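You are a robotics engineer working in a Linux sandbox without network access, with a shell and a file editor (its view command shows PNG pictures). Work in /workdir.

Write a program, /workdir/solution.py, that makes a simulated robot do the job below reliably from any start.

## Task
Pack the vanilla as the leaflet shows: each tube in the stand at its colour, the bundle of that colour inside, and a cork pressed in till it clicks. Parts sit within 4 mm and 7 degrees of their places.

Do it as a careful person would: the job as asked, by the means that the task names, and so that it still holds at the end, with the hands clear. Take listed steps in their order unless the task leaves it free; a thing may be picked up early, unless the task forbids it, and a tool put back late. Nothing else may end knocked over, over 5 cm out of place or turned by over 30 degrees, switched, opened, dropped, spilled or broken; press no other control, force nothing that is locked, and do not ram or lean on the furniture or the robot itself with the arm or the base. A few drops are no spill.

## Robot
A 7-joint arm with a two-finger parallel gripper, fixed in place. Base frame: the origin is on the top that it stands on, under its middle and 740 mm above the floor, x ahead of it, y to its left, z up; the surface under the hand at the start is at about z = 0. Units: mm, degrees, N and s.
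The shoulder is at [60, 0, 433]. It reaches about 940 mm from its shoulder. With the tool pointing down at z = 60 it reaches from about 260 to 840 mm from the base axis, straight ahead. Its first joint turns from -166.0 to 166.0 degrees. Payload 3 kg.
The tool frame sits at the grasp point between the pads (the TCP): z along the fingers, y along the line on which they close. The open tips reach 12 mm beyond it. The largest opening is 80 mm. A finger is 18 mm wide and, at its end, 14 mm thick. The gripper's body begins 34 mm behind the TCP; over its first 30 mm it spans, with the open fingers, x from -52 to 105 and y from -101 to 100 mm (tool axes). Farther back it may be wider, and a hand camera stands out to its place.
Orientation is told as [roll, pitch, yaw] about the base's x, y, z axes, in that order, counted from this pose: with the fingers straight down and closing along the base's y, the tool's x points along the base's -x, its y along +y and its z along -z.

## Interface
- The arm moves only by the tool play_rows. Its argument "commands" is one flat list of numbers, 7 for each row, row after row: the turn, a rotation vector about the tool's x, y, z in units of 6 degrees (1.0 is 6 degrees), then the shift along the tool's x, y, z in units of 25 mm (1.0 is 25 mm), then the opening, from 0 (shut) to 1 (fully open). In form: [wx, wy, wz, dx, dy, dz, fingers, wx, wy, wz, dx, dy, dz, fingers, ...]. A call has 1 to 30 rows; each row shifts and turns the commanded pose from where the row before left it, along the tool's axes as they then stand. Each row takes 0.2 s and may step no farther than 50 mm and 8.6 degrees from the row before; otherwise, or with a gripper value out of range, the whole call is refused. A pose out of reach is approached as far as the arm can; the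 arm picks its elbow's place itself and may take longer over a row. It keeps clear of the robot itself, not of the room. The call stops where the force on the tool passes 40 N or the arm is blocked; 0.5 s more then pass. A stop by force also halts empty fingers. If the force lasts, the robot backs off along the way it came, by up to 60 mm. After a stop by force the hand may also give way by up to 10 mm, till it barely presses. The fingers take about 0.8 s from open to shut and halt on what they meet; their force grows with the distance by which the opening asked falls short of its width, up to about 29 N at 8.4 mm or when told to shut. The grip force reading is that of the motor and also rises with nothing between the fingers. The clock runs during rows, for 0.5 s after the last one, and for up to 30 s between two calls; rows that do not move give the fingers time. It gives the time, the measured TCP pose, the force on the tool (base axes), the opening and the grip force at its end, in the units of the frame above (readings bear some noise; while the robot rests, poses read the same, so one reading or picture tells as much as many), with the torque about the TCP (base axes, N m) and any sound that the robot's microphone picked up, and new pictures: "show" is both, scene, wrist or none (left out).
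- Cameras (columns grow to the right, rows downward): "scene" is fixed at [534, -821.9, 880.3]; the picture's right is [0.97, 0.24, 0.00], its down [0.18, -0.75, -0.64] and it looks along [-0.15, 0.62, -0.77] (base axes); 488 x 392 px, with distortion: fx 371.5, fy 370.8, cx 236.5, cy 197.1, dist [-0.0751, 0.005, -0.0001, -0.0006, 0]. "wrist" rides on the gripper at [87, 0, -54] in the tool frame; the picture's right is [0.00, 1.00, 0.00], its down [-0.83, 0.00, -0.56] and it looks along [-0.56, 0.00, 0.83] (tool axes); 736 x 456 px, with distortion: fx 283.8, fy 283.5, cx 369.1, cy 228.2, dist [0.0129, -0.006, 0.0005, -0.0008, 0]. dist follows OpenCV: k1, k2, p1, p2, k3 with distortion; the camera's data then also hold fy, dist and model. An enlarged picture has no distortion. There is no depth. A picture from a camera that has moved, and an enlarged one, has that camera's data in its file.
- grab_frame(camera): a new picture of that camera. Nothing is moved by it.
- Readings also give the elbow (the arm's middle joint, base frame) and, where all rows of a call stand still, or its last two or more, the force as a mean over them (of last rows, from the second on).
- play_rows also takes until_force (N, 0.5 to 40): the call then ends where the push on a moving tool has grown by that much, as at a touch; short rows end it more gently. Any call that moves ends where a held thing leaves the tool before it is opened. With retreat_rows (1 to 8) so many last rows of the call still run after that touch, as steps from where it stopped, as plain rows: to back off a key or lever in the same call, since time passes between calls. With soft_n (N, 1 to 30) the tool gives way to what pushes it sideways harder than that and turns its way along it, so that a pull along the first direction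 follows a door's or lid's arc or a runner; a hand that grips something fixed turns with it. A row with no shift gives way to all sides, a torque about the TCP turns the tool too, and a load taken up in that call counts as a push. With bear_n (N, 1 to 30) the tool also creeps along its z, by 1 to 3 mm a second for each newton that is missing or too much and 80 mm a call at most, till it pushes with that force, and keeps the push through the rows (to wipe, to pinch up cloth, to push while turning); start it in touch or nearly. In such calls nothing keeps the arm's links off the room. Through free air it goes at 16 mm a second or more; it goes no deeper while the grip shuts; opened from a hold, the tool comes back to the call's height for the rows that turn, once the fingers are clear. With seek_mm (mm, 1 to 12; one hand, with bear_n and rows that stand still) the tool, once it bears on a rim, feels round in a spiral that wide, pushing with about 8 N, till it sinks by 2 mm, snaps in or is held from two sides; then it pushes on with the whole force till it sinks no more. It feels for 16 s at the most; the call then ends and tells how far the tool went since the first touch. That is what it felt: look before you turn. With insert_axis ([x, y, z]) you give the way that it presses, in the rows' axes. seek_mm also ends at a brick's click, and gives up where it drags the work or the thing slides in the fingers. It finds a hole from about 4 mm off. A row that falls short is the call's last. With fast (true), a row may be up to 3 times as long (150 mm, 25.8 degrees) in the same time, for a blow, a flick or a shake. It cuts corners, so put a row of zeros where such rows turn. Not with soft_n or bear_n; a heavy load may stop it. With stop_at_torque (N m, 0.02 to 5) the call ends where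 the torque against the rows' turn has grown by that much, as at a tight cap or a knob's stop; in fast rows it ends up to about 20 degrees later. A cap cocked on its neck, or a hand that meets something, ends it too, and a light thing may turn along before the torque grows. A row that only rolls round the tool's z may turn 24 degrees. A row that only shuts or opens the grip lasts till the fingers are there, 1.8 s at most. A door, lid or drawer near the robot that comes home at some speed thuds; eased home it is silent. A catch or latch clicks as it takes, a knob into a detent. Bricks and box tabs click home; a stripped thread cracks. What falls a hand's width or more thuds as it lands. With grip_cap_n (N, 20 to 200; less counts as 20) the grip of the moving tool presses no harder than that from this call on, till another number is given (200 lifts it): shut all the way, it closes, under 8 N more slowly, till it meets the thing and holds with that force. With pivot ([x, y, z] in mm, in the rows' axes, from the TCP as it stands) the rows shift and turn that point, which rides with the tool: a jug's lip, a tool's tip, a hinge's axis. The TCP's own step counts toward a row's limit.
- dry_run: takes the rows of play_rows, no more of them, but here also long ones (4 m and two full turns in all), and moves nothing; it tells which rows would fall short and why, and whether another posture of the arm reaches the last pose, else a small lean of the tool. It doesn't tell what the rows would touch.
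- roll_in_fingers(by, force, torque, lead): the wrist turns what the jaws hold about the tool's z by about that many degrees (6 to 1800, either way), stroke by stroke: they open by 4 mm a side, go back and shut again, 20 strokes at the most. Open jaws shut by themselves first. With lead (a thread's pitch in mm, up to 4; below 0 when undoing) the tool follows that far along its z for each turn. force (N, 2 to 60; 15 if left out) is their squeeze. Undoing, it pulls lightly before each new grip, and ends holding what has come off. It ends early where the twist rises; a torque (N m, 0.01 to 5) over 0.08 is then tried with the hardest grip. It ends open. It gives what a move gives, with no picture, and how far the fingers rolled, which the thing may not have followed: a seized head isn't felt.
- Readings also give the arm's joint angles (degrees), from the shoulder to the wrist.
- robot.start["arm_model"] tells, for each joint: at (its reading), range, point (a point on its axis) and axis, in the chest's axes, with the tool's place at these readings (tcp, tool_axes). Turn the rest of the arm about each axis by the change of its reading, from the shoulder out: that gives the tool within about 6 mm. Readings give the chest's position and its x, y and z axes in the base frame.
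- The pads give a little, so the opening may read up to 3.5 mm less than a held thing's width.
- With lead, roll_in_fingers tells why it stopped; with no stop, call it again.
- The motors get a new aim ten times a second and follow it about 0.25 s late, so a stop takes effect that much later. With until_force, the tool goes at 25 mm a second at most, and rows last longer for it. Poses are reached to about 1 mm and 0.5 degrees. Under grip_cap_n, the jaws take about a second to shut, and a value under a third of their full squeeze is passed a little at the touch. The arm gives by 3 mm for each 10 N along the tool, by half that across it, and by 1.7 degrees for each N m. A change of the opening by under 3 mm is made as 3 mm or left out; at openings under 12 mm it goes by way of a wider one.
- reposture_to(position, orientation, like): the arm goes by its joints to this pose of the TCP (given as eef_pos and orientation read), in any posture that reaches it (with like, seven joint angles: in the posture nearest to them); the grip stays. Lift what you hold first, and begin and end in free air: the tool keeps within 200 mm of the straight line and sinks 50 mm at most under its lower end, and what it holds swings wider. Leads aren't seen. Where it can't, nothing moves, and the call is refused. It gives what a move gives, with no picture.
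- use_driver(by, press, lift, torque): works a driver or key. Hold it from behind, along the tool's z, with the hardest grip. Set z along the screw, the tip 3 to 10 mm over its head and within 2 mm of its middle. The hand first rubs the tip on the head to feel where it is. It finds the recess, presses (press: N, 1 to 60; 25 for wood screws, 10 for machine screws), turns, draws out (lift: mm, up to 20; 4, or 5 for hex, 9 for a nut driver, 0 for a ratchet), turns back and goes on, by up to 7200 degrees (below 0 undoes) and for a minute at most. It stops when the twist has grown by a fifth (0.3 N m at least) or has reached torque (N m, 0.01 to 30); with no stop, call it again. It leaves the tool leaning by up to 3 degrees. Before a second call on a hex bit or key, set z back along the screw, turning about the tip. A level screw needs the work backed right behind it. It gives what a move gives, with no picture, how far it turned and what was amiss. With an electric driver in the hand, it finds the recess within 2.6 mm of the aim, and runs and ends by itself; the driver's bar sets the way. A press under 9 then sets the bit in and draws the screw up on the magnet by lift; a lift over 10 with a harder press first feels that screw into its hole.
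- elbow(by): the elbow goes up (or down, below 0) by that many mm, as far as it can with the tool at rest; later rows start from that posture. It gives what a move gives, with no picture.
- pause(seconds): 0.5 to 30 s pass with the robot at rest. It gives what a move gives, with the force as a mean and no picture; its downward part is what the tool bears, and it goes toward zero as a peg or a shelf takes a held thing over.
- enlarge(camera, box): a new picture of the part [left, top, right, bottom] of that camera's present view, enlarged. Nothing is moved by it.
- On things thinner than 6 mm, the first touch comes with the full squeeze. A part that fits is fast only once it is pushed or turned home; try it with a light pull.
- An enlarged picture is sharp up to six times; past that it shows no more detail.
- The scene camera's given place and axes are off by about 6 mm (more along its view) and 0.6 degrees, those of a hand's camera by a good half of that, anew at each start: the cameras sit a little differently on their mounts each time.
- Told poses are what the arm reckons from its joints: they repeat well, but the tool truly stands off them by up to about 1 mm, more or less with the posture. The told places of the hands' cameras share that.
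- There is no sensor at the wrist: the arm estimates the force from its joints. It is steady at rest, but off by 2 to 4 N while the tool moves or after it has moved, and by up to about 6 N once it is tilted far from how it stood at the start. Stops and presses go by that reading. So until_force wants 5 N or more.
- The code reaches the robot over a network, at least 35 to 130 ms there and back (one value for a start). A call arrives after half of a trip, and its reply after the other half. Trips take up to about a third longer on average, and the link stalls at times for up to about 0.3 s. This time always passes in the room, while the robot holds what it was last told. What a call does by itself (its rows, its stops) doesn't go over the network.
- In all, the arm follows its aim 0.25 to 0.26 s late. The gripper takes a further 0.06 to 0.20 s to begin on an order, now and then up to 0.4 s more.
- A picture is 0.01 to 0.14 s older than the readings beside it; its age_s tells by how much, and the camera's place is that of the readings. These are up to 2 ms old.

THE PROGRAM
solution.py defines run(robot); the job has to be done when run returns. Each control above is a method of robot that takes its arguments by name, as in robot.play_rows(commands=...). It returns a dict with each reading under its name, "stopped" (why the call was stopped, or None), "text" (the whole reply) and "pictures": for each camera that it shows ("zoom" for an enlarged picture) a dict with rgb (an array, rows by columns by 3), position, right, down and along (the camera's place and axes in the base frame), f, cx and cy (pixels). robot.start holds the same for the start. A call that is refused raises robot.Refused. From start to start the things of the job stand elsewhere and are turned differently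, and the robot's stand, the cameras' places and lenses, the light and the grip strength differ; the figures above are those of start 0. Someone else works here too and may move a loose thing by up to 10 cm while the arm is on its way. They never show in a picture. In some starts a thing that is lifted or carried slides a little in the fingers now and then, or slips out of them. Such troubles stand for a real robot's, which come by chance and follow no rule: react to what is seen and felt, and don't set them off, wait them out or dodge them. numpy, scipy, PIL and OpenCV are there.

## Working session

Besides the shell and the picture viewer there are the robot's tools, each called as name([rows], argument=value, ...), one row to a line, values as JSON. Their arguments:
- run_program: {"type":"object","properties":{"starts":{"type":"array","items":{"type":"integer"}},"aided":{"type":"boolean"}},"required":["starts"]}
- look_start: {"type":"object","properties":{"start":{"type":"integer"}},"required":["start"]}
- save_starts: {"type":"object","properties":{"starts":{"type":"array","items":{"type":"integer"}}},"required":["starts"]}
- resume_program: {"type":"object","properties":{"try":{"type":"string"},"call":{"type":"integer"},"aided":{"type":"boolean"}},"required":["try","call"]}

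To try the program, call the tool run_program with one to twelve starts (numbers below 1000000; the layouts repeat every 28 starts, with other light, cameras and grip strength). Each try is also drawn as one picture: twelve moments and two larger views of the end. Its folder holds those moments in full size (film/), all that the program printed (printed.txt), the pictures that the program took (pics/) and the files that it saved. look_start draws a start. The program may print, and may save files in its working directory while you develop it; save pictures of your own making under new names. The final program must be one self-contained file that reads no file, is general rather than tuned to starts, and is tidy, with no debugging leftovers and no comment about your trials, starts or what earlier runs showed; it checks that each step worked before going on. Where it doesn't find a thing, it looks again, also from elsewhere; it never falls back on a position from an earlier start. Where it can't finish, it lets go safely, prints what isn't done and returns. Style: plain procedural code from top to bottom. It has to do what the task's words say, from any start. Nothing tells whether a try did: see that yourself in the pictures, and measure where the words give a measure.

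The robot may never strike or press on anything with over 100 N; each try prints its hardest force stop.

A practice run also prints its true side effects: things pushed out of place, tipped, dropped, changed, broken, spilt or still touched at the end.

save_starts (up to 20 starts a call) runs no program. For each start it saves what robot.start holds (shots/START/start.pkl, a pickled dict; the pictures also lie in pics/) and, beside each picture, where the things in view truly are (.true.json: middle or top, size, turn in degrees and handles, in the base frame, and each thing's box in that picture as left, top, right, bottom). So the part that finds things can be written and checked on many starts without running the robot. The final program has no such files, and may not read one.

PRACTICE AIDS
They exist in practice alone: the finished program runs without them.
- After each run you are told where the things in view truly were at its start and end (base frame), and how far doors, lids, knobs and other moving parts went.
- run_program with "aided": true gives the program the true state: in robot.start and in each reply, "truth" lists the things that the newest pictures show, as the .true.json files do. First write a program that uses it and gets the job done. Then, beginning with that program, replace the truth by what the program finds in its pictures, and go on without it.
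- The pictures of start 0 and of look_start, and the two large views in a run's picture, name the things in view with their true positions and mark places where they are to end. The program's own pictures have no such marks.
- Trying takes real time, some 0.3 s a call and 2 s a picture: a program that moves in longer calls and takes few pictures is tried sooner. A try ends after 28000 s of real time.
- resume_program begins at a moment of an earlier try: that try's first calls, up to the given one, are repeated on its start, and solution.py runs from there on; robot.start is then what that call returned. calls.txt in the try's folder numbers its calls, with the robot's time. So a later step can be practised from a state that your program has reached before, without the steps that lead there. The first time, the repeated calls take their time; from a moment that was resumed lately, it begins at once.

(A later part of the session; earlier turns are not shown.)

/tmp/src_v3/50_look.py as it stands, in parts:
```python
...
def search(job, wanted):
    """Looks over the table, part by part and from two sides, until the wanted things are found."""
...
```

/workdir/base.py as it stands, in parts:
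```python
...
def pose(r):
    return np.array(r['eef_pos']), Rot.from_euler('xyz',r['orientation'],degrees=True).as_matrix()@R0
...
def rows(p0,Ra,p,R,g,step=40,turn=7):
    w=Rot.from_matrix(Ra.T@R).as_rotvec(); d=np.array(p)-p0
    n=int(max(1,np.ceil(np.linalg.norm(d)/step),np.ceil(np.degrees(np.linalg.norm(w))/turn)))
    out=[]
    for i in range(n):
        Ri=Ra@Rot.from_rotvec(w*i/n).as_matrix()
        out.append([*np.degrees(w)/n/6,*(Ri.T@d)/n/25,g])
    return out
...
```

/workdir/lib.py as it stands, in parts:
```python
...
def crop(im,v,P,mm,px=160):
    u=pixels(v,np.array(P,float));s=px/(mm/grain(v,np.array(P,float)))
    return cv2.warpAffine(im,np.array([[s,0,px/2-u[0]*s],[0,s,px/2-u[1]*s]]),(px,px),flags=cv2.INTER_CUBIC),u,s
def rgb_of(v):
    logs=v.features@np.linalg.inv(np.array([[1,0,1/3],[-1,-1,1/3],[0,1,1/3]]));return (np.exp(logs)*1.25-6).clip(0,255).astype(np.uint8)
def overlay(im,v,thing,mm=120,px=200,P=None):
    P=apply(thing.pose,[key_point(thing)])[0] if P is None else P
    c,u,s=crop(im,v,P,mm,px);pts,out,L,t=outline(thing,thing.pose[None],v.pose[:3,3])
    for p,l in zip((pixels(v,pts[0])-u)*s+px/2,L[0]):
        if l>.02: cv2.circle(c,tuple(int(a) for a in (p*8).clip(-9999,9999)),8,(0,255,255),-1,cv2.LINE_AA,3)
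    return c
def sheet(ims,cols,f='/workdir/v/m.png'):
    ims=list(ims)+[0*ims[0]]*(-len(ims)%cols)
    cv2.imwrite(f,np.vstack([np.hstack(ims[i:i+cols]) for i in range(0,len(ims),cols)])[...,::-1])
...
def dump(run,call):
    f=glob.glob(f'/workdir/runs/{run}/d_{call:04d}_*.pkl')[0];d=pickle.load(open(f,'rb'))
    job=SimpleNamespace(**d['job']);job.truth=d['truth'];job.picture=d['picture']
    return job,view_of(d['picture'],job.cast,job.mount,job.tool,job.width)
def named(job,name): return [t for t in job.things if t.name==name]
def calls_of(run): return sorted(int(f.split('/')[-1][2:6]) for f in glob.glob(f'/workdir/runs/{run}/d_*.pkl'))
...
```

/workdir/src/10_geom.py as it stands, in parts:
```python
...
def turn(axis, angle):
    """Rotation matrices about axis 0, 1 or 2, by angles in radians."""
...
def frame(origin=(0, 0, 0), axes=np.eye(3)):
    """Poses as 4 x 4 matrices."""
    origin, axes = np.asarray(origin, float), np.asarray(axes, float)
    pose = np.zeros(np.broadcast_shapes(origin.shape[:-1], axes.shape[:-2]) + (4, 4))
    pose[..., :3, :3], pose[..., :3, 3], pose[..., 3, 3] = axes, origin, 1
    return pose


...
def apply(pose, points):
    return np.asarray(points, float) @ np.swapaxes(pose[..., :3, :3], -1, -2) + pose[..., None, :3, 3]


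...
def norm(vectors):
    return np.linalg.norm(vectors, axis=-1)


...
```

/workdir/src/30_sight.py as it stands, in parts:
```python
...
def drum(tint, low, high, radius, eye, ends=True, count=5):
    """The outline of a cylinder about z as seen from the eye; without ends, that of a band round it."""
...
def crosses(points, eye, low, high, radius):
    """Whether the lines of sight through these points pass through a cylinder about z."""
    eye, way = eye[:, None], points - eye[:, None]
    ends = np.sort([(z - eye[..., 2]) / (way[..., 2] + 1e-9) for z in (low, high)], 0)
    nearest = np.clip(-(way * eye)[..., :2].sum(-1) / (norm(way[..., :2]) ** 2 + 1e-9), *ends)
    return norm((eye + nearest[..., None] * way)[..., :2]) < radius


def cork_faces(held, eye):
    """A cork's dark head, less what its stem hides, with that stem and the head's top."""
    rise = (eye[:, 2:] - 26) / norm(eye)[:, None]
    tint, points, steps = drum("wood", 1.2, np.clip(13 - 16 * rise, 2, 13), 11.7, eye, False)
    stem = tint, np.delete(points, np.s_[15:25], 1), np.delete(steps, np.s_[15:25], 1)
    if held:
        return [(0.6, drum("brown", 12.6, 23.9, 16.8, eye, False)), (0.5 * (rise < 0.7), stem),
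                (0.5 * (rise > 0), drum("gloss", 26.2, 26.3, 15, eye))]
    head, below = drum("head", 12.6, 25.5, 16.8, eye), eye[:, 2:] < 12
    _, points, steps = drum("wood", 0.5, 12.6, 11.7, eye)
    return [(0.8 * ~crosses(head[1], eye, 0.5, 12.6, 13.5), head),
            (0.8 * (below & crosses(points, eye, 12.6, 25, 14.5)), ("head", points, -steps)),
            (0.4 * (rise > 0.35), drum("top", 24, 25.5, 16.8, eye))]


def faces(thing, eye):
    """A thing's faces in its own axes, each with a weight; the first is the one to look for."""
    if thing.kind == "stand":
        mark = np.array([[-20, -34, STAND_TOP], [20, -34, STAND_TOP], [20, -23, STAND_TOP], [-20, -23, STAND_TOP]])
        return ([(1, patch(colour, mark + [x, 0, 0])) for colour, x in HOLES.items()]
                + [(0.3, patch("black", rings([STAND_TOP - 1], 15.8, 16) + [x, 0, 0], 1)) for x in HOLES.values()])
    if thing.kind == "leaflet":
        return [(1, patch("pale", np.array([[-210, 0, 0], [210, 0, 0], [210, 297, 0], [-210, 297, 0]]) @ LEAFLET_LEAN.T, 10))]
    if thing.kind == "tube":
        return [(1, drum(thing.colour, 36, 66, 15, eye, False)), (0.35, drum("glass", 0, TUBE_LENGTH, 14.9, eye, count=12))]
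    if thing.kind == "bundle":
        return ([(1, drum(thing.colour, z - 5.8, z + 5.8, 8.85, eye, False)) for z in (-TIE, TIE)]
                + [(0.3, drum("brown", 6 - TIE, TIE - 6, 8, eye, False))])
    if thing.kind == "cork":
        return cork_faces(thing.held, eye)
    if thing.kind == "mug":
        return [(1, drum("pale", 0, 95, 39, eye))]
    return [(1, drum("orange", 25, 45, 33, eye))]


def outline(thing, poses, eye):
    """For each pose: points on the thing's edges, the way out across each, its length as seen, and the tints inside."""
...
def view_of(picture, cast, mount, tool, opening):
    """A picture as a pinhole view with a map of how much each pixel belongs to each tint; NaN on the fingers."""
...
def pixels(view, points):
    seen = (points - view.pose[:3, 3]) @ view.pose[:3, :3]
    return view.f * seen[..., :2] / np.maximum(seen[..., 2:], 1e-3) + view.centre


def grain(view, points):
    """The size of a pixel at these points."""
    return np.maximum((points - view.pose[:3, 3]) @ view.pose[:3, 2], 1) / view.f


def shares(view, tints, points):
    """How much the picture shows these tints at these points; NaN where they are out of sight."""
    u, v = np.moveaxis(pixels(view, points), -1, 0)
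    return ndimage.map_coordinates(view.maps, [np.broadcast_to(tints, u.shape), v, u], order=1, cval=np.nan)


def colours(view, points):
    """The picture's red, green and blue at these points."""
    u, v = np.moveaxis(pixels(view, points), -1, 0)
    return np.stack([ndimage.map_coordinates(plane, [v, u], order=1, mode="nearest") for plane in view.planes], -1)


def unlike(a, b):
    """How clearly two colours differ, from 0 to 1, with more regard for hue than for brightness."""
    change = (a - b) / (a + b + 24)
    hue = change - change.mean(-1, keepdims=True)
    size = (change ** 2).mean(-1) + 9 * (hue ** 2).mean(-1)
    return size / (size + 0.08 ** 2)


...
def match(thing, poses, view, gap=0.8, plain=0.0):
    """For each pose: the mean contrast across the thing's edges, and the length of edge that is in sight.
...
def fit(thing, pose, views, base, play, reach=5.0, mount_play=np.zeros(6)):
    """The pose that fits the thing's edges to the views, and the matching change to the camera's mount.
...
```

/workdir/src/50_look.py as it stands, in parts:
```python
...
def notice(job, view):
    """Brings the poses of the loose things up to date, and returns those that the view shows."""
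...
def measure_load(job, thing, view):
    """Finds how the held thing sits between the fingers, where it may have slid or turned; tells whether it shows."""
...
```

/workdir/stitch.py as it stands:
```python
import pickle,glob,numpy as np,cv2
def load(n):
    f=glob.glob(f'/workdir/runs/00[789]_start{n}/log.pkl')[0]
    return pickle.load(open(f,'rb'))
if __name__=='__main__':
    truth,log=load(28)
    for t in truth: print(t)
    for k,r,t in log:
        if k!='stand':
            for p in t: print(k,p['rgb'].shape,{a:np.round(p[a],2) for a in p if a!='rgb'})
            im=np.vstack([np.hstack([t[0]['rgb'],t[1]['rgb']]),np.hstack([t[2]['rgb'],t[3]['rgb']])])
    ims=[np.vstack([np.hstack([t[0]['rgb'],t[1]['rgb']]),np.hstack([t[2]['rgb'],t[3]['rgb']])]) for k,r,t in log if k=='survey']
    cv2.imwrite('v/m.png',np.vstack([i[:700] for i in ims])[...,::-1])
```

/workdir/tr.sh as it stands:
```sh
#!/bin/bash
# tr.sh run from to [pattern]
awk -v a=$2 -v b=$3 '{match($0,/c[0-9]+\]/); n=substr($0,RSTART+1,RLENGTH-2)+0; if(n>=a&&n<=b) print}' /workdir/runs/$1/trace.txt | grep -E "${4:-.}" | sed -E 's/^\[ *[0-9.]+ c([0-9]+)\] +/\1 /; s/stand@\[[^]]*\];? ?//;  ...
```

View /workdir/v/m.png

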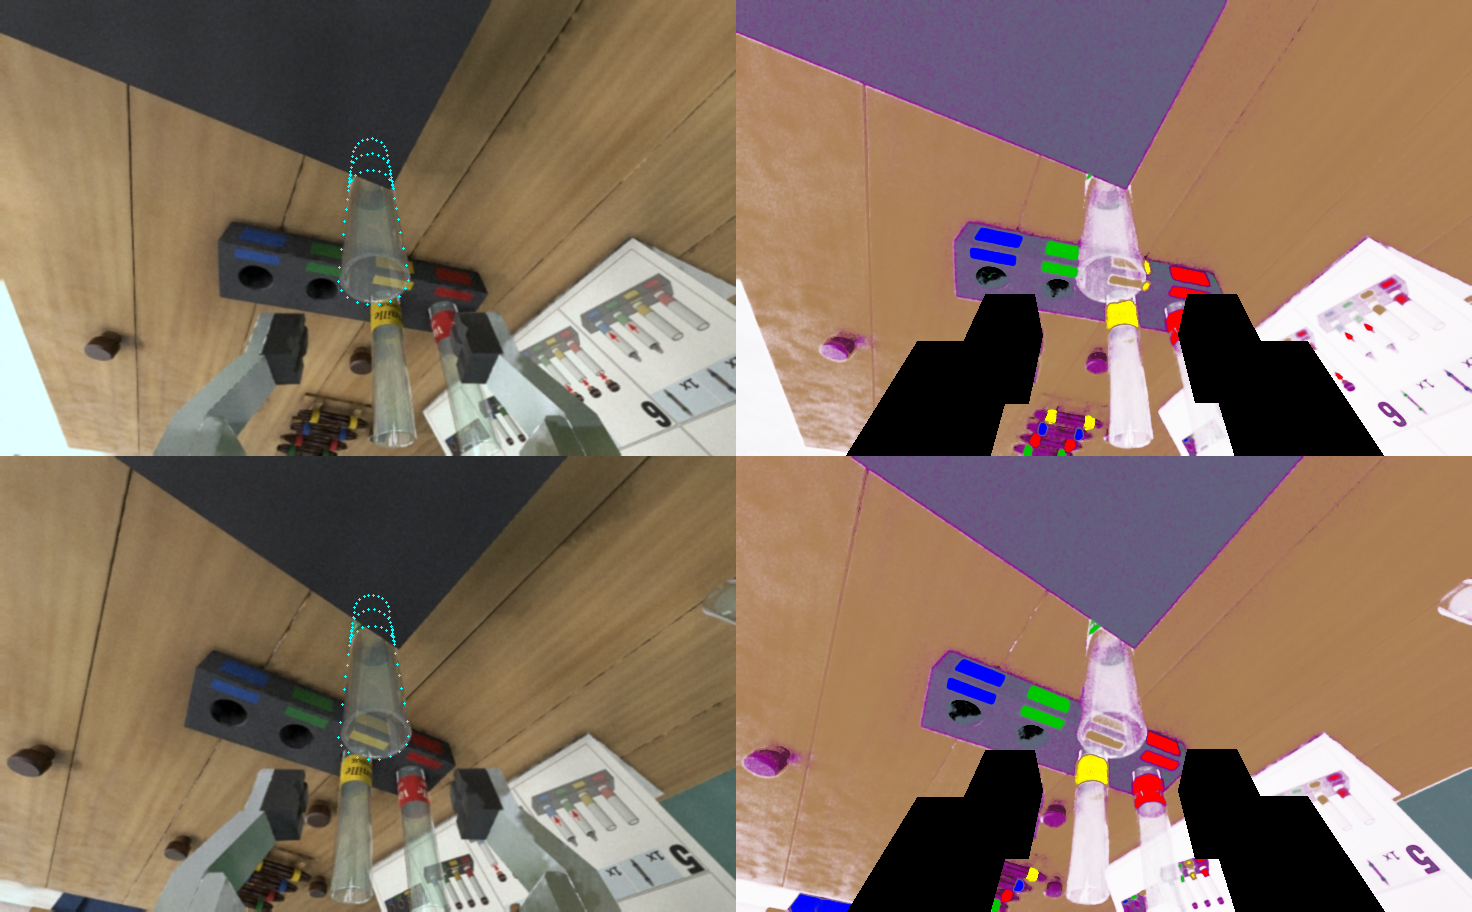

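```bash
cd /workdir; W=260 ./tr.sh 017_start17 160 260 'plan_move|RAISED|TEST|stopped|red bundle|clear' | sed -E 's/(blue|green|yellow) (bundle|tube)@[^;]*;? ?//g; s/(cork|mug|orange)@[^;]*;? ?//g' | head -40; echo; W=220 ./tr.sh 017_start13 855 975 'plan_move|RAISED|TEST|stopped|measure|set_fingers|glide|put|press|let_go|set_aside' | head -70
```

```text
160 notice  red bundle@[672,-269,22]; 
164 put red bundle
164 hover red bundle
167 !TEST DROP red bundle [611.7,-250.8,118.7]
167 travel  RAISED RuntimeError('the red bundle slipped out of the fingers')
167 hover red bundle RAISED RuntimeError('the red bundle slipped out of the fingers')
167 put red bundle RAISED RuntimeError('the red bundle slipped out of the fingers')
169 take red bundle
169 find red bundle
173 notice  red bundle@[682,-264,22]; 
173 inspect red bundle
176 notice  red bundle@[681,-264,22]; 
176 plan_move red bundle cost 8.7 final True to [379,-161,77] up 1.0 grip [-6,0,12] lean [0,-60,0] open 36 q [-46,59,18,85,20,46,61]
180 notice  red bundle@[681,-264,22]; 
184 put red bundle
184 hover red bundle
187 !reposture_to stopped: the held thing left the tool heard: thud,thud F [-3.7,0.6,1] pos [554.6,-453.2,470.4] w 0.0
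187 travel  RAISED RuntimeError('the red bundle slipped out of the fingers')
187 hover red bundle RAISED RuntimeError('the red bundle slipped out of the fingers')
187 put red bundle RAISED RuntimeError('the red bundle slipped out of the fingers')
188 take red bundle
188 find red bundle
191 notice  red bundle@[763,-333,22] e[-18.5,-8.9,14]; 
191 inspect red bundle
194 notice  red bundle@[781,-325,9]; 
194 plan_move red bundle None
194 clear_way red bundle
194 plan_move red bundle None
194 take red bundle RAISED RuntimeError("the hand couldn't get at the red bundle")
196 take red bundle
196 find red bundle
196 inspect red bundle
202 notice  red bundle@[781,-323,9]; 
202 plan_move red bundle None
202 clear_way red bundle
202 plan_move red bundle None
202 take red bundle RAISED RuntimeError("the hand couldn't get at the red bundle")
204 take red bundle
204 find red bundle
204 inspect red bundle

856 glide  True to [796.3,302.7,53.6] off [-0.4,-0.1,0.6] push 0.5 w 55.6
857 glide  True to [812.5,299.3,25] off [-0.2,-0.6,-0.7] push 0.2 w 55.6
858 set_fingers  0 -> 32.5
861 !TEST DROP cork [812.6,299.1,84.4]
861 glide  RAISED RuntimeError('the cork slipped out of the fingers')
861 take cork RAISED RuntimeError('the cork slipped out of the fingers')
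862 glide  True to [812.6,299.1,134.4] off [0.3,-0.2,-0.2] push 0.2 w 0.0
870 plan_move cork cost 5.8 final True to [227,166,146] up 1.0 grip [0,0,25] lean [0,45,0] open 56 q [14,65,7,76,13,23,-46]
871 set_fingers  56 -> 56.3
877 glide  True to [789.3,268.2,51.6] off [-0.7,-0.8,0.2] push -0.7 w 56.3
878 glide  True to [795.4,277.7,20.6] off [0.4,0.9,0.7] push 0.7 w 56.3
879 set_fingers  0 -> 33.2
880 glide  True to [795.8,278.4,81] off [-0.2,-0.8,0.5] push 0.0 w 33.2
880 put cork
885 measure_load cork True cork@[227,165,207] e[-0.4,-0.2,4.7] grip [1.4,0.2,19.6] rot [0,41.9,0] axis [0.018,0.052,0.998]
886 glide  True to [227.5,167.8,182.6] off [0,-0.1,0.2] push -1.2 w 33.2
887 !play_rows stopped: stopped in row 9: the force on the tool changed by as much as was asked heard: None F [3.1,0.5,-1.1] pos [228.1,168.3,171.9] w 33.2
887 glide  False to [227.5,167.8,160.6] off [0.6,0.5,11.3] push -1.1 w 33.2
888 measure_load cork True cork@[228,167,166] e[-0.2,-0.3,4.8] grip [1.6,0.2,19.7] rot [0,42,0] axis [-0.001,0.007,1]
890 !play_rows stopped: stopped in row 3: the force on the tool changed by as much as was asked heard: None F [0.9,1,0.7] pos [223.5,165.1,171.5] w 33.2
890 glide  False to [223.9,165.3,160.6] off [-0.4,-0.2,10.9] push 0.7 w 33.2
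891 measure_load cork True cork@[223,163,165] e[0.2,-0.6,4.4] grip [1.7,0.3,19.7] rot [0,42,0] axis [0,0.006,1]
891 put cork RAISED RuntimeError("the cork didn't go in")
892 glide  True to [223.5,165.1,221.5] off [-0.6,-0.5,-0.3] push -1.2 w 33.2
893 put cork
896 measure_load cork True cork@[228,166,202] e[0.5,-0.8,4.6] grip [1.7,0.3,19.7] rot [0,42,0] axis [0.002,-0.001,1]
897 glide  True to [227.1,168.1,182.7] off [-0.5,-0.1,0.3] push -0.7 w 33.2
898 !play_rows stopped: stopped in row 8: the force on the tool changed by as much as was asked heard: None F [0.9,-1.1,1.3] pos [227.2,168.8,171.6] w 33.2
898 glide  False to [227.1,168.1,160.7] off [0.1,0.7,10.9] push 1.3 w 33.2
899 measure_load cork True cork@[227,167,165] e[0.4,-0.9,4.4] grip [1.6,0.4,19.7] rot [0,42,0] axis [-0.002,0.006,1]
901 !play_rows stopped: stopped in row 3: the force on the tool changed by as much as was asked heard: None F [3.2,0.6,0.7] pos [222.1,165.8,171.4] w 33.2
901 glide  False to [222.2,165.5,160.7] off [-0.1,0.3,10.7] push 0.7 w 33.2
902 measure_load cork True cork@[222,164,165] e[0.4,-0.9,4.2] grip [1.6,0.4,19.7] rot [0,42,0] axis [-0.004,0.004,1]
902 put cork RAISED RuntimeError("the cork didn't go in")
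903 glide  True to [222.1,165.8,221.4] off [-0.9,-1.2,-0.3] push -3.3 w 33.2
904 put cork
907 measure_load cork True cork@[227,167,201] e[0.5,-0.3,4.3] grip [1.7,0.3,19.7] rot [0,42,0] axis [-0,-0.003,1]
908 glide  True to [227.4,168.1,182.7] off [-0.3,-0.6,0.1] push -0.7 w 33.2
909 !play_rows stopped: stopped in row 9: the force on the tool changed by as much as was asked heard: None F [1.7,0.8,-0.1] pos [227.7,168.5,171.6] w 33.2
909 glide  False to [227.4,168.1,160.7] off [0.3,0.4,10.9] push -0.1 w 33.2
910 measure_load cork True cork@[227,167,165] e[0.4,-0.1,4.4] grip [1.6,0.2,19.7] rot [0,42,0] axis [0.001,0,1]
912 !play_rows stopped: stopped in row 3: the force on the tool changed by as much as was asked heard: snap F [1.5,2.3,-2.9] pos [227.7,162.9,170.4] w 33.2
912 glide  False to [228.1,163.6,160.7] off [-0.4,-0.7,9.7] push -2.9 w 33.2
913 measure_load cork True cork@[227,161,164] e[0.3,-0.8,4.2] grip [1.7,0.2,19.7] rot [0,42,0] axis [0.001,0.002,1]
913 put cork RAISED RuntimeError("the cork didn't go in")
914 glide  True to [227.7,162.9,220.4] off [-0.5,0.2,0.7] push -2.5 w 33.2
915 set_aside cork
915 put cork
917 !reposture_to stopped: the force on the tool passed its limit at 43 N (the readings are from after the stop) heard: None F [2.7,-0.2,7.1] pos [-6.3,388.7,150.3] w 36.0
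917 travel  RAISED RuntimeError('a move was stopped: the force on the tool passed its limit at 43 N (the readings are from after the stop); the commanded pose is now the measured one')
917 hover cork RAISED RuntimeError('a move was stopped: the force on the tool passed its limit at 43 N (the readings are from after the stop); the commanded pose is now the measured one')
917 put cork RAISED RuntimeError('a move was stopped: the force on the tool passed its limit at 43 N (the readings are from after the stop); the commanded pose is now the measured one')
917 set_aside cork RAISED RuntimeError('a move was stopped: the force on the tool passed its limit at 43 N (the readings are from after the stop); the commanded pose is now the measured one')
918 glide  True to [-6.3,388.7,200.3] off [1.5,-1.2,-2.5] push -2.8 w 33.9
919 set_aside cork
919 put cork
920 !reposture_to stopped: the force on the tool passed its limit at 40 N (the readings are from after the stop) heard: None F [1.6,1.6,4.1] pos [-4.8,397.7,153.3] w 33.9
920 travel  RAISED RuntimeError('a move was stopped: the force on the tool passed its limit at 40 N (the readings are from after the stop); the commanded pose is now the measured one')
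920 hover cork RAISED RuntimeError('a move was stopped: the force on the tool passed its limit at 40 N (the readings are from after the stop); the commanded pose is now the measured one')
920 put cork RAISED RuntimeError('a move was stopped: the force on the tool passed its limit at 40 N (the readings are from after the stop); the commanded pose is now the measured one')
920 set_aside cork RAISED RuntimeError('a move was stopped: the force on the tool passed its limit at 40 N (the readings are from after the stop); the commanded pose is now the measured one')
921 glide  True to [-4.8,397.7,203.3] off [-0.8,-1.9,-2.2] push -1.6 w 33.9
922 set_aside cork
922 put cork
925 !reposture_to stopped: the force on the tool passed its limit at 40 N (the readings are from after the stop) heard: None F [4.1,2.7,1.5] pos [404.5,18,152.3] w 32.9
925 travel  RAISED RuntimeError('a move was stopped: the force on the tool passed its limit at 40 N (the readings are from after the stop); the commanded pose is now the measured one')
925 hover cork RAISED RuntimeError('a move was stopped: the force on the tool passed its limit at 40 N (the readings are from after the stop); the commanded pose is now the measured one')
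925 put cork RAISED RuntimeError('a move was stopped: the force on the tool passed its limit at 40 N (the readings are from after the stop); the commanded pose is now the measured one')
925 set_aside cork RAISED RuntimeError('a move was stopped: the force on the tool passed its limit at 40 N (the readings are from after the stop); the commanded pose is now the measured one')
926 glide  True to [404.5,18,202.3] off [-0.3,-0.7,0.7] push -2.4 w 32.9
```

```bash
cd /workdir; export OMP_NUM_THREADS=1 OPENBLAS_NUM_THREADS=1; cat > /tmp/b.py <<'E'
import sys; sys.path.insert(0,'/workdir')
from lib import *
import re
out=[]
for f in sorted(glob.glob('/workdir/runs/01[567]_*/trace.txt')):
    run=f.split('/')[-2]
    for l in open(f):
        m=re.search(r'c(\d+)\] +measure_load cork (\w+).*grip \[(.*?)\] rot \[(.*?)\]',l)
        if m: out.append((run,int(m[1]),m[2],eval(m[3]),eval(m[4])[1]))
print(len(out)); 
import collections
print(sorted(collections.Counter(int(round(o[4]/10)*10) for o in out).items()))
pickle.dump(out,open('/tmp/heldcorks.pkl','wb'))
job,v=dump('017_start13',885)
print([t for t in job.truth if 'cork' in t['name']][:2]); print(v.maps.shape)
job,v=dump('017_start13',376)
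print([t for t in job.truth if 'cork' in t['name']][:2])
E
python3 /tmp/b.py; grep -n "reposture" runs/017_start17/calls.txt | sed -n 60,70p | cut -c1-250; ls runs/017_start17/pics | head -8; python3 -c "
from PIL import Image; import glob
print(Image.open(sorted(glob.glob('/workdir/runs/017_start17/pics/*zoom*.png'))[0]).size)"
```

```text
312
[(-160, 146), (-150, 45), (-100, 2), (-70, 10), (-60, 6), (-50, 3), (-40, 1), (-30, 4), (-20, 4), (-10, 6), (0, 65), (20, 5), (40, 9), (50, 3), (70, 1), (80, 2)]
[{'name': 'cork stopper', 'centre': [324.0, 255.0, 159.0], 'size': [34.0, 34.0, 27.0], 'yaw': -115.0, 'tilt': 0, 'foot_top_z': [146.0, 173.0]}, {'name': 'cork stopper', 'centre': [600.0, 26.0, 13.0], 'size': [34.0, 34.0, 27.0], 'yaw': -127.0, 'tilt': 180, 'foot_top_z': [0.0, 27.0]}]
(16, 456, 736)
[{'name': 'cork stopper', 'centre': [582.0, 365.0, 13.0], 'size': [34.0, 34.0, 27.0], 'yaw': -127.0, 'tilt': 0, 'foot_top_z': [0.0, 27.0]}, {'name': 'cork stopper', 'centre': [375.0, 301.0, 201.0], 'size': [34.0, 34.0, 27.0], 'yaw': -166.0, 'tilt': 18, 'foot_top_z': [183.0, 220.0]}]
157:157 273.6 s reposture_to
158:158 274.8 s reposture_to
165:165 288.5 s reposture_to
170:170 296.6 s reposture_to
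171:171 298.2 s reposture_to
174:174 304.6 s reposture_to
178:178 313.5 s reposture_to
185:185 326.5 s reposture_to
186:186 328.1 s reposture_to
187:187 329.9 s reposture_to
189:189 334.2 s reposture_to
000_scene.json
000_scene.png
000_wrist.json
000_wrist.png
004_zoom.json
004_zoom.png
005_zoom.json
005_zoom.png
(736, 454)
```

```bash
cd /workdir; export OMP_NUM_THREADS=1 OPENBLAS_NUM_THREADS=1; cat > /tmp/c.py <<'E'
import sys; sys.path.insert(0,'/workdir')
from lib import *
out=pickle.load(open('/tmp/heldcorks.pkl','rb'))
sel=[];last={}
for o in sorted(out,key=lambda o:o[4]):
    key=(o[0],round(o[4]/12))
    if o[4]>-110 and key not in last: last[key]=1; sel.append(o)
print(len(sel))
ims=[]
for run,c,ok,g,lean in sel[:32]:
    job,v=dump(run,c);th=[t for t in job.things if t.held][0]
    measure_load(job,th,v);im=rgb_of(v);P=apply(th.pose,[[0,0,13.5]])[0]
    im=(255*(im/255.)**.6).astype(np.uint8)
    a=overlay(im,v,th,62,220,P)
    T=[t for t in job.truth if 'cork' in t['name']];t=min(T,key=lambda t:norm(np.array(t['centre'])-P)) if T else {'centre':P}
    cv2.putText(a,f"{run[1:3]}{run[9:]}/{c} L{lean:.0f} t{np.degrees(np.arccos(th.pose[2,2].clip(-1,1))):.0f}/{t.get('tilt')}",(2,12),0,.45,(255,0,0),1)
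    cv2.putText(a,f"{np.round(P-t['centre'],1)}",(2,212),0,.45,(255,0,0),1);ims.append(a)
sheet(ims,8)
E
timeout 500 python3 /tmp/c.py
```

```text
34
```

View /workdir/v/m.png

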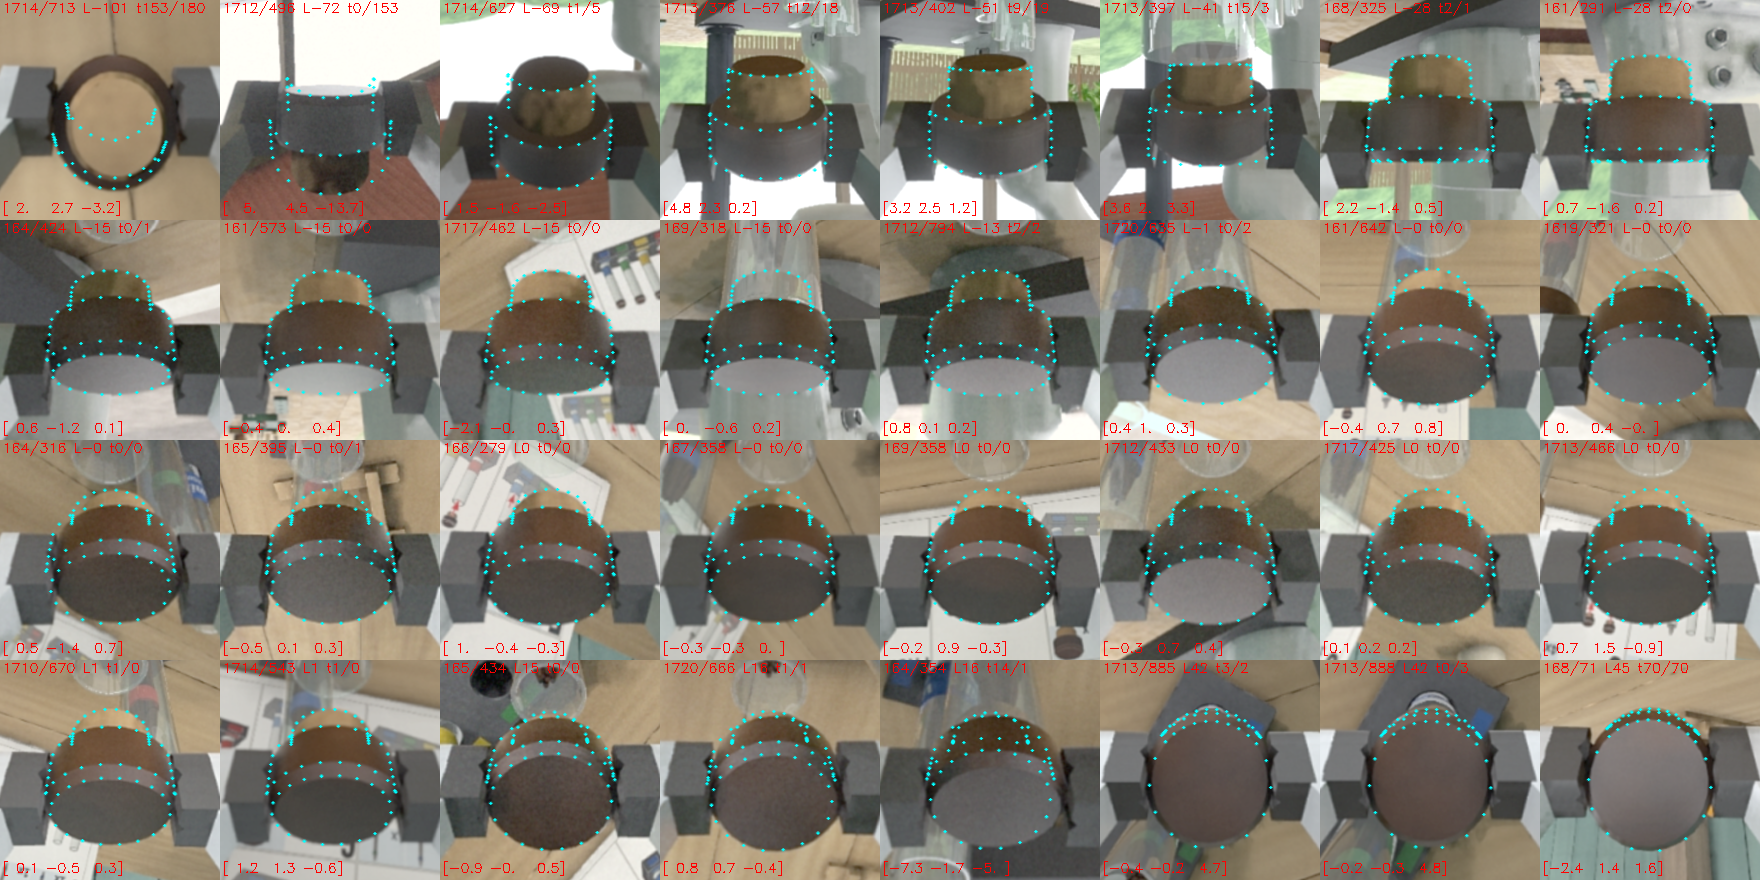

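```bash
cd /workdir; export OMP_NUM_THREADS=1 OPENBLAS_NUM_THREADS=1; W=200 ./tr.sh 017_start11 370 420 'plan_move|RAISED|TEST|stopped|snap|clear' | head -14; cat > /tmp/a.py <<'E'
import sys; sys.path.insert(0,'/workdir')
from lib import *
ims=[]
cs=[c for c in calls_of('017_start11') if c>372][:3]
for run,c in [('017_start11',c) for c in cs]+[('017_start17',194)]:
    job,v=dump(run,c);th=named(job,'red bundle')[0];notice(job,v)
    if th.pose is None: continue
    ims.append(overlay(rgb_of(v),v,th,260,400))
    print(c,[(t['name'],t['centre'],t.get('tilt'),t['yaw']) for t in job.truth if 'bundle' in t['name']], th.pose[:3,2].round(2))
sheet(ims,4)
E
python3 /tmp/a.py
```

```text
370 !TEST DROP red bundle [443,-149.8,249.4]
370 travel  RAISED RuntimeError('the red bundle slipped out of the fingers')
370 hover red bundle RAISED RuntimeError('the red bundle slipped out of the fingers')
370 put red bundle RAISED RuntimeError('the red bundle slipped out of the fingers')
377 snap  tool [390,-232,318] z [0.03,0.11,-0.99]
382 snap  tool [405,-82,194] z [-0.07,0,-1]
382 plan_move red bundle None
382 clear_way red bundle
382 plan_move red bundle cost 6.4 final True to [647,55,77] up 1.0 grip [-8.5,0,34] lean [0,-60,0] open 36 q [-29,38,6,122,9,49,14]
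387 snap  tool [432,-111,187] z [-0,0.14,-0.99]
387 plan_move blue bundle None
387 take blue bundle RAISED RuntimeError("the hand couldn't get at the blue bundle")
393 snap  tool [472,-42,188] z [-0.12,-0.07,-0.99]
393 plan_move blue bundle None
377 [('red tied vanilla bundle', [439.0, -106.0, 22.0], 90, 45.0), ('yellow tied vanilla bundle', [492.0, -53.0, 22.0], 90, -135.0), ('green tied vanilla bundle', [382.0, -163.0, 22.0], 90, -135.0), ('blue tied vanilla bundle', [455.0, -89.0, 22.0], 90, -135.0)] [ 0.71 -0.7   0.  ]
382 [('red tied vanilla bundle', [439.0, -106.0, 22.0], 90, 45.0), ('yellow tied vanilla bundle', [492.0, -53.0, 22.0], 90, -135.0), ('green tied vanilla bundle', [382.0, -163.0, 22.0], 90, -135.0), ('blue tied vanilla bundle', [455.0, -89.0, 22.0], 90, -135.0)] [ 0.71 -0.7   0.  ]
387 [('red tied vanilla bundle', [439.0, -106.0, 22.0], 90, 45.0), ('yellow tied vanilla bundle', [492.0, -53.0, 22.0], 90, -135.0), ('green tied vanilla bundle', [382.0, -163.0, 22.0], 90, -135.0), ('blue tied vanilla bundle', [455.0, -89.0, 22.0], 90, -135.0)] [ 0.71 -0.7   0.  ]
194 [('red tied vanilla bundle', [782.0, -324.0, 8.0], 90, 147.0), ('yellow tied vanilla bundle', [622.0, -179.0, 22.0], 90, -61.0), ('green tied vanilla bundle', [696.0, -307.0, 22.0], 90, -54.0), ('blue tied vanilla bundle', [647.0, -225.0, 22.0], 90, -61.0)] [-0.54 -0.84  0.  ]
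```

View /workdir/v/m.png

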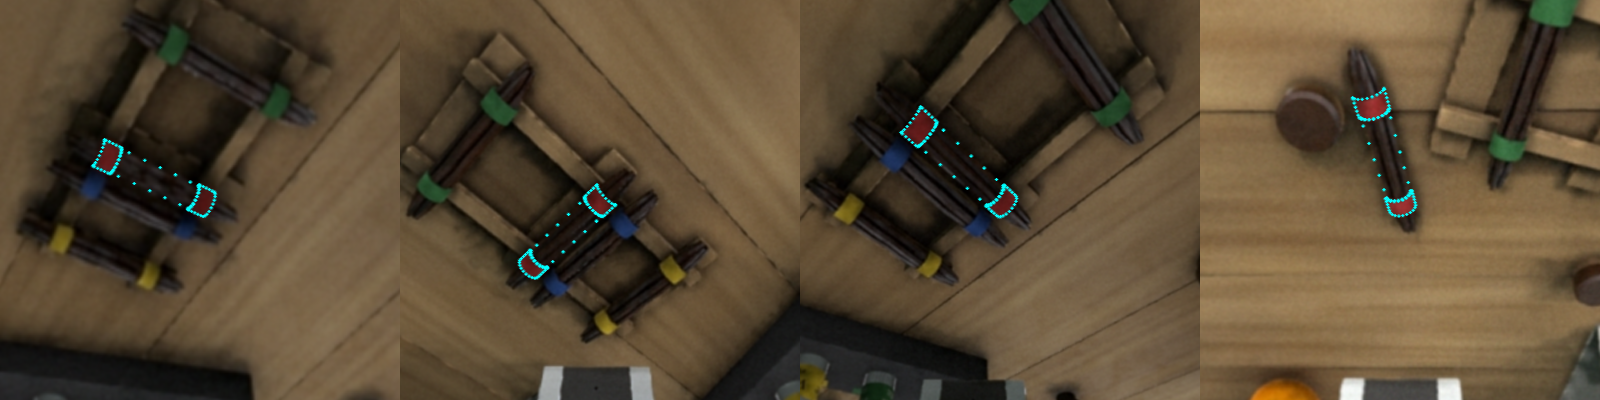

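```bash
cd /workdir; cp -r src /tmp/src_v4; export OMP_NUM_THREADS=1 OPENBLAS_NUM_THREADS=1; cat > theld.py <<'E'
from lib import *
import lib
out=pickle.load(open('/tmp/heldcorks.pkl','rb'))
sel=[o for o in out if o[4]>-110]+[o for o in out if o[4]<=-110][::14]
import os
if not os.path.exists('/tmp/heldviews.pkl'):
    D=[]
    for run,c,ok,g,lean in sel:
        d=pickle.load(open(glob.glob(f'/workdir/runs/{run}/d_{c:04d}_*.pkl')[0],'rb'));D.append((run,c,lean,d))
    pickle.dump(D,open('/tmp/heldviews.pkl','wb'))
D=pickle.load(open('/tmp/heldviews.pkl','rb'))
rng=np.random.default_rng(1);rows=[];ims=[]
jig=float(sys.argv[1]) if len(sys.argv)>1 else 0
for run,c,lean,d in sorted(D,key=lambda d:d[2]):
    if -8<lean<8 and rng.random()<.6: continue
    job=SimpleNamespace(**d['job']);v=view_of(d['picture'],job.cast,job.mount,job.tool,job.width)
    th=[t for t in job.things if t.held][0]
    P=apply(th.pose,[[0,0,13.5]])[0];T=[t for t in d['truth'] if 'cork' in t['name']]
    t=min(T,key=lambda t:norm(np.array(t['centre'])-P)) if T else None
    if t is None or norm(np.array(t['centre'])-P)>25: continue
    j=rng.normal(0,1,3)*jig
    th.pose=job.tool@frame([3*j[0],0,3*j[1]],turn(1,.15*j[2]))@np.linalg.inv(job.tool)@th.pose
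    ok=measure_load(job,th,v);P=apply(th.pose,[[0,0,13.5]])[0]
    tilt=np.degrees(np.arccos(th.pose[2,2].clip(-1,1)));e=norm(P-t['centre'])
    rows.append((lean,e,abs(tilt-t['tilt']),ok))
    if e>2.5 or abs(tilt-t['tilt'])>6 or not ok:
        im=(255*(rgb_of(v)/255.)**.6).astype(np.uint8);a=overlay(im,v,th,62,200,P)
        cv2.putText(a,f"{run[1:3]}{run[9:]}/{c} L{lean:.0f} t{tilt:.0f}/{t.get('tilt')}",(2,12),0,.42,(255,0,0),1)
        cv2.putText(a,f"{np.round(P-t['centre'],1)} {ok}",(2,192),0,.42,(255,0,0),1);ims.append(a)
R=np.array(rows)
for lo,hi in ((-180,-110),(-110,-35),(-35,-8),(-8,8),(8,30),(30,90)):
    r=R[(R[:,0]>lo)&(R[:,0]<=hi)]
    print(lo,hi,len(r),'pos med/90/max',np.percentile(r[:,1],[50,90,100]).round(1),'tilt',np.percentile(r[:,2],[50,90,100]).round(1),'ok',r[:,3].mean().round(2))
if ims: sheet(ims[::max(1,len(ims)//24)][:24],8)
E
timeout 280 python3 theld.py 0 &
python3 - <<'E'
import re
p='/workdir/src/30_sight.py';s=open(p).read()
import time; time.sleep(8)
a=s.index('def cork_faces');b=s.index('def faces')
new='''def cork_faces(held, eye):
    """A cork's dark head and its top, less what the stem hides; in the fingers, the stem as well."""
    below, rise = eye[:, 2:] < 12, (eye[:, 2:] - 26) / norm(eye)[:, None]
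    if held:
        head, stem = drum("brown", 12.6, 23.9, 16.8, eye), drum("wood", 1, 12.6, 11.7, eye)
        screened = np.where(below, crosses(head[1], eye, 0.5, 12.6, 12.5), crosses(head[1], eye, 24.5, 26.2, 15.5))
        return [(0.6 * ~screened, head), (0.5 * (below | ~crosses(stem[1], eye, 12.6, 25, 17.5)), stem),
                (0.5 * (rise > 0), drum("gloss", 26.2, 26.3, 15, eye))]
    head = drum("head", 12.6, 25.5, 16.8, eye)
    _, points, steps = drum("wood", 0.5, 12.6, 11.7, eye)
    return [(0.8 * ~crosses(head[1], eye, 0.5, 12.6, 13.5), head),
            (0.8 * (below & crosses(points, eye, 12.6, 25, 14.5)), ("head", points, -steps)),
            (0.4 * (rise > 0.35), drum("top", 24, 25.5, 16.8, eye))]


'''
open(p,'w').write(s[:a]+new+s[b:])
E
sleep 3; timeout 280 python3 theld.py 0 > /tmp/new.txt; wait; echo new; cat /tmp/new.txt
```

```text
-180 -110 14 pos med/90/max [4.  4.7 5.1] tilt [27.1 29.6 29.9] ok 1.0
-110 -35 22 pos med/90/max [ 4.9 13.6 15.5] tilt [  8.2 140.1 153. ] ok 1.0
-35 -8 14 pos med/90/max [1.3 2.6 2.7] tilt [0.5 1.4 1.9] ok 1.0
-8 8 26 pos med/90/max [0.8 1.8 2.8] tilt [0.3 0.9 1.5] ok 1.0
8 30 5 pos med/90/max [1.1 6.2 9. ] tilt [ 0.4  8.4 13.3] ok 1.0
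30 90 14 pos med/90/max [ 4.4 10.5 14.2] tilt [ 1.7 23.7 36.7] ok 1.0
new
-180 -110 14 pos med/90/max [1.1 2.4 3.1] tilt [0.6 3.1 3.8] ok 1.0
-110 -35 22 pos med/90/max [ 3.3  7.2 27.7] tilt [  3.5 103.3 164.2] ok 1.0
-35 -8 14 pos med/90/max [1.2 2.4 2.7] tilt [0.7 1.6 2.3] ok 1.0
-8 8 26 pos med/90/max [ 0.8  1.9 10.8] tilt [ 0.2  0.8 12.2] ok 1.0
8 30 5 pos med/90/max [ 6.1  8.7 10.4] tilt [12.9 13.3 13.3] ok 1.0
30 90 14 pos med/90/max [2.  4.8 6.5] tilt [ 3.1 36.5 36.6] ok 1.0
```

View /workdir/v/m.png

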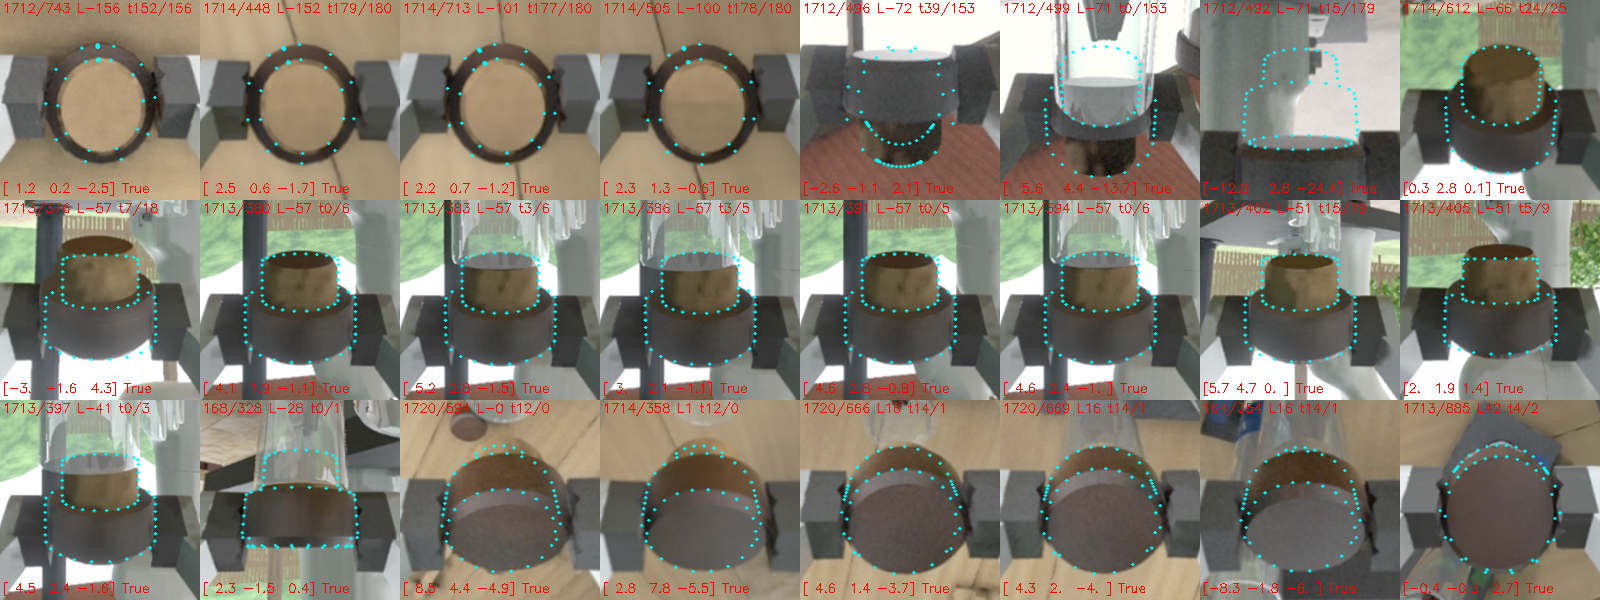

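```bash
cd /workdir; export OMP_NUM_THREADS=1 OPENBLAS_NUM_THREADS=1; cat > /tmp/d.py <<'E'
import sys; sys.path.insert(0,'/workdir')
from lib import *
ims=[]
for run,c in (('017_start20',594),('017_start14',358),('017_start20',666),('016_start4',354),('017_start13',380),('017_start13',885)):
    job,v=dump(run,c);th=[t for t in job.things if t.held][0]
    base = frame(job.tool[:3, 3], th.pose[:3, :3])
    p0=fit(th, th.pose, [v], base, [0.7, 1, 0.7, 0.01, 0.015, 0], 2)[0]
    measure_load(job,th,v);p1=th.pose
    im=(255*(rgb_of(v)/255.)**.6).astype(np.uint8);P=apply(p0,[[0,0,13.5]])[0];col=[]
    for pose in (p0,p1):
        pts,out,L,t=outline(th,pose[None],v.pose[:3,3]);o=out*np.maximum(.4,1.5*grain(v,pts))[...,None]
        a=shares(v,t,pts-o)-shares(v,t,pts+1.5*o);b=unlike(colours(v,pts-o),colours(v,pts+o));k=a+.8*(b-a)
        cr,u,s=crop(im,v,P,56,300)
        for p,l,kk in zip((pixels(v,pts[0])-u)*s+150,L[0],k[0]):
            if l>.02: cv2.circle(cr,tuple(int(x) for x in p*8),16,(0,0,255) if np.isnan(kk) else (int(255*(1-max(kk,0))),int(255*max(kk,0)),0),-1,cv2.LINE_AA,3)
        cs=match(th,pose[None],v,.4,.8);cv2.putText(cr,f"{cs[0][0]:.2f} {cs[1][0]:.0f}",(2,14),0,.5,(255,0,0),1);col.append(cr)
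    ims.append(np.vstack(col))
sheet(ims,6)
E
python3 /tmp/d.py
```

```text
(no output)
```

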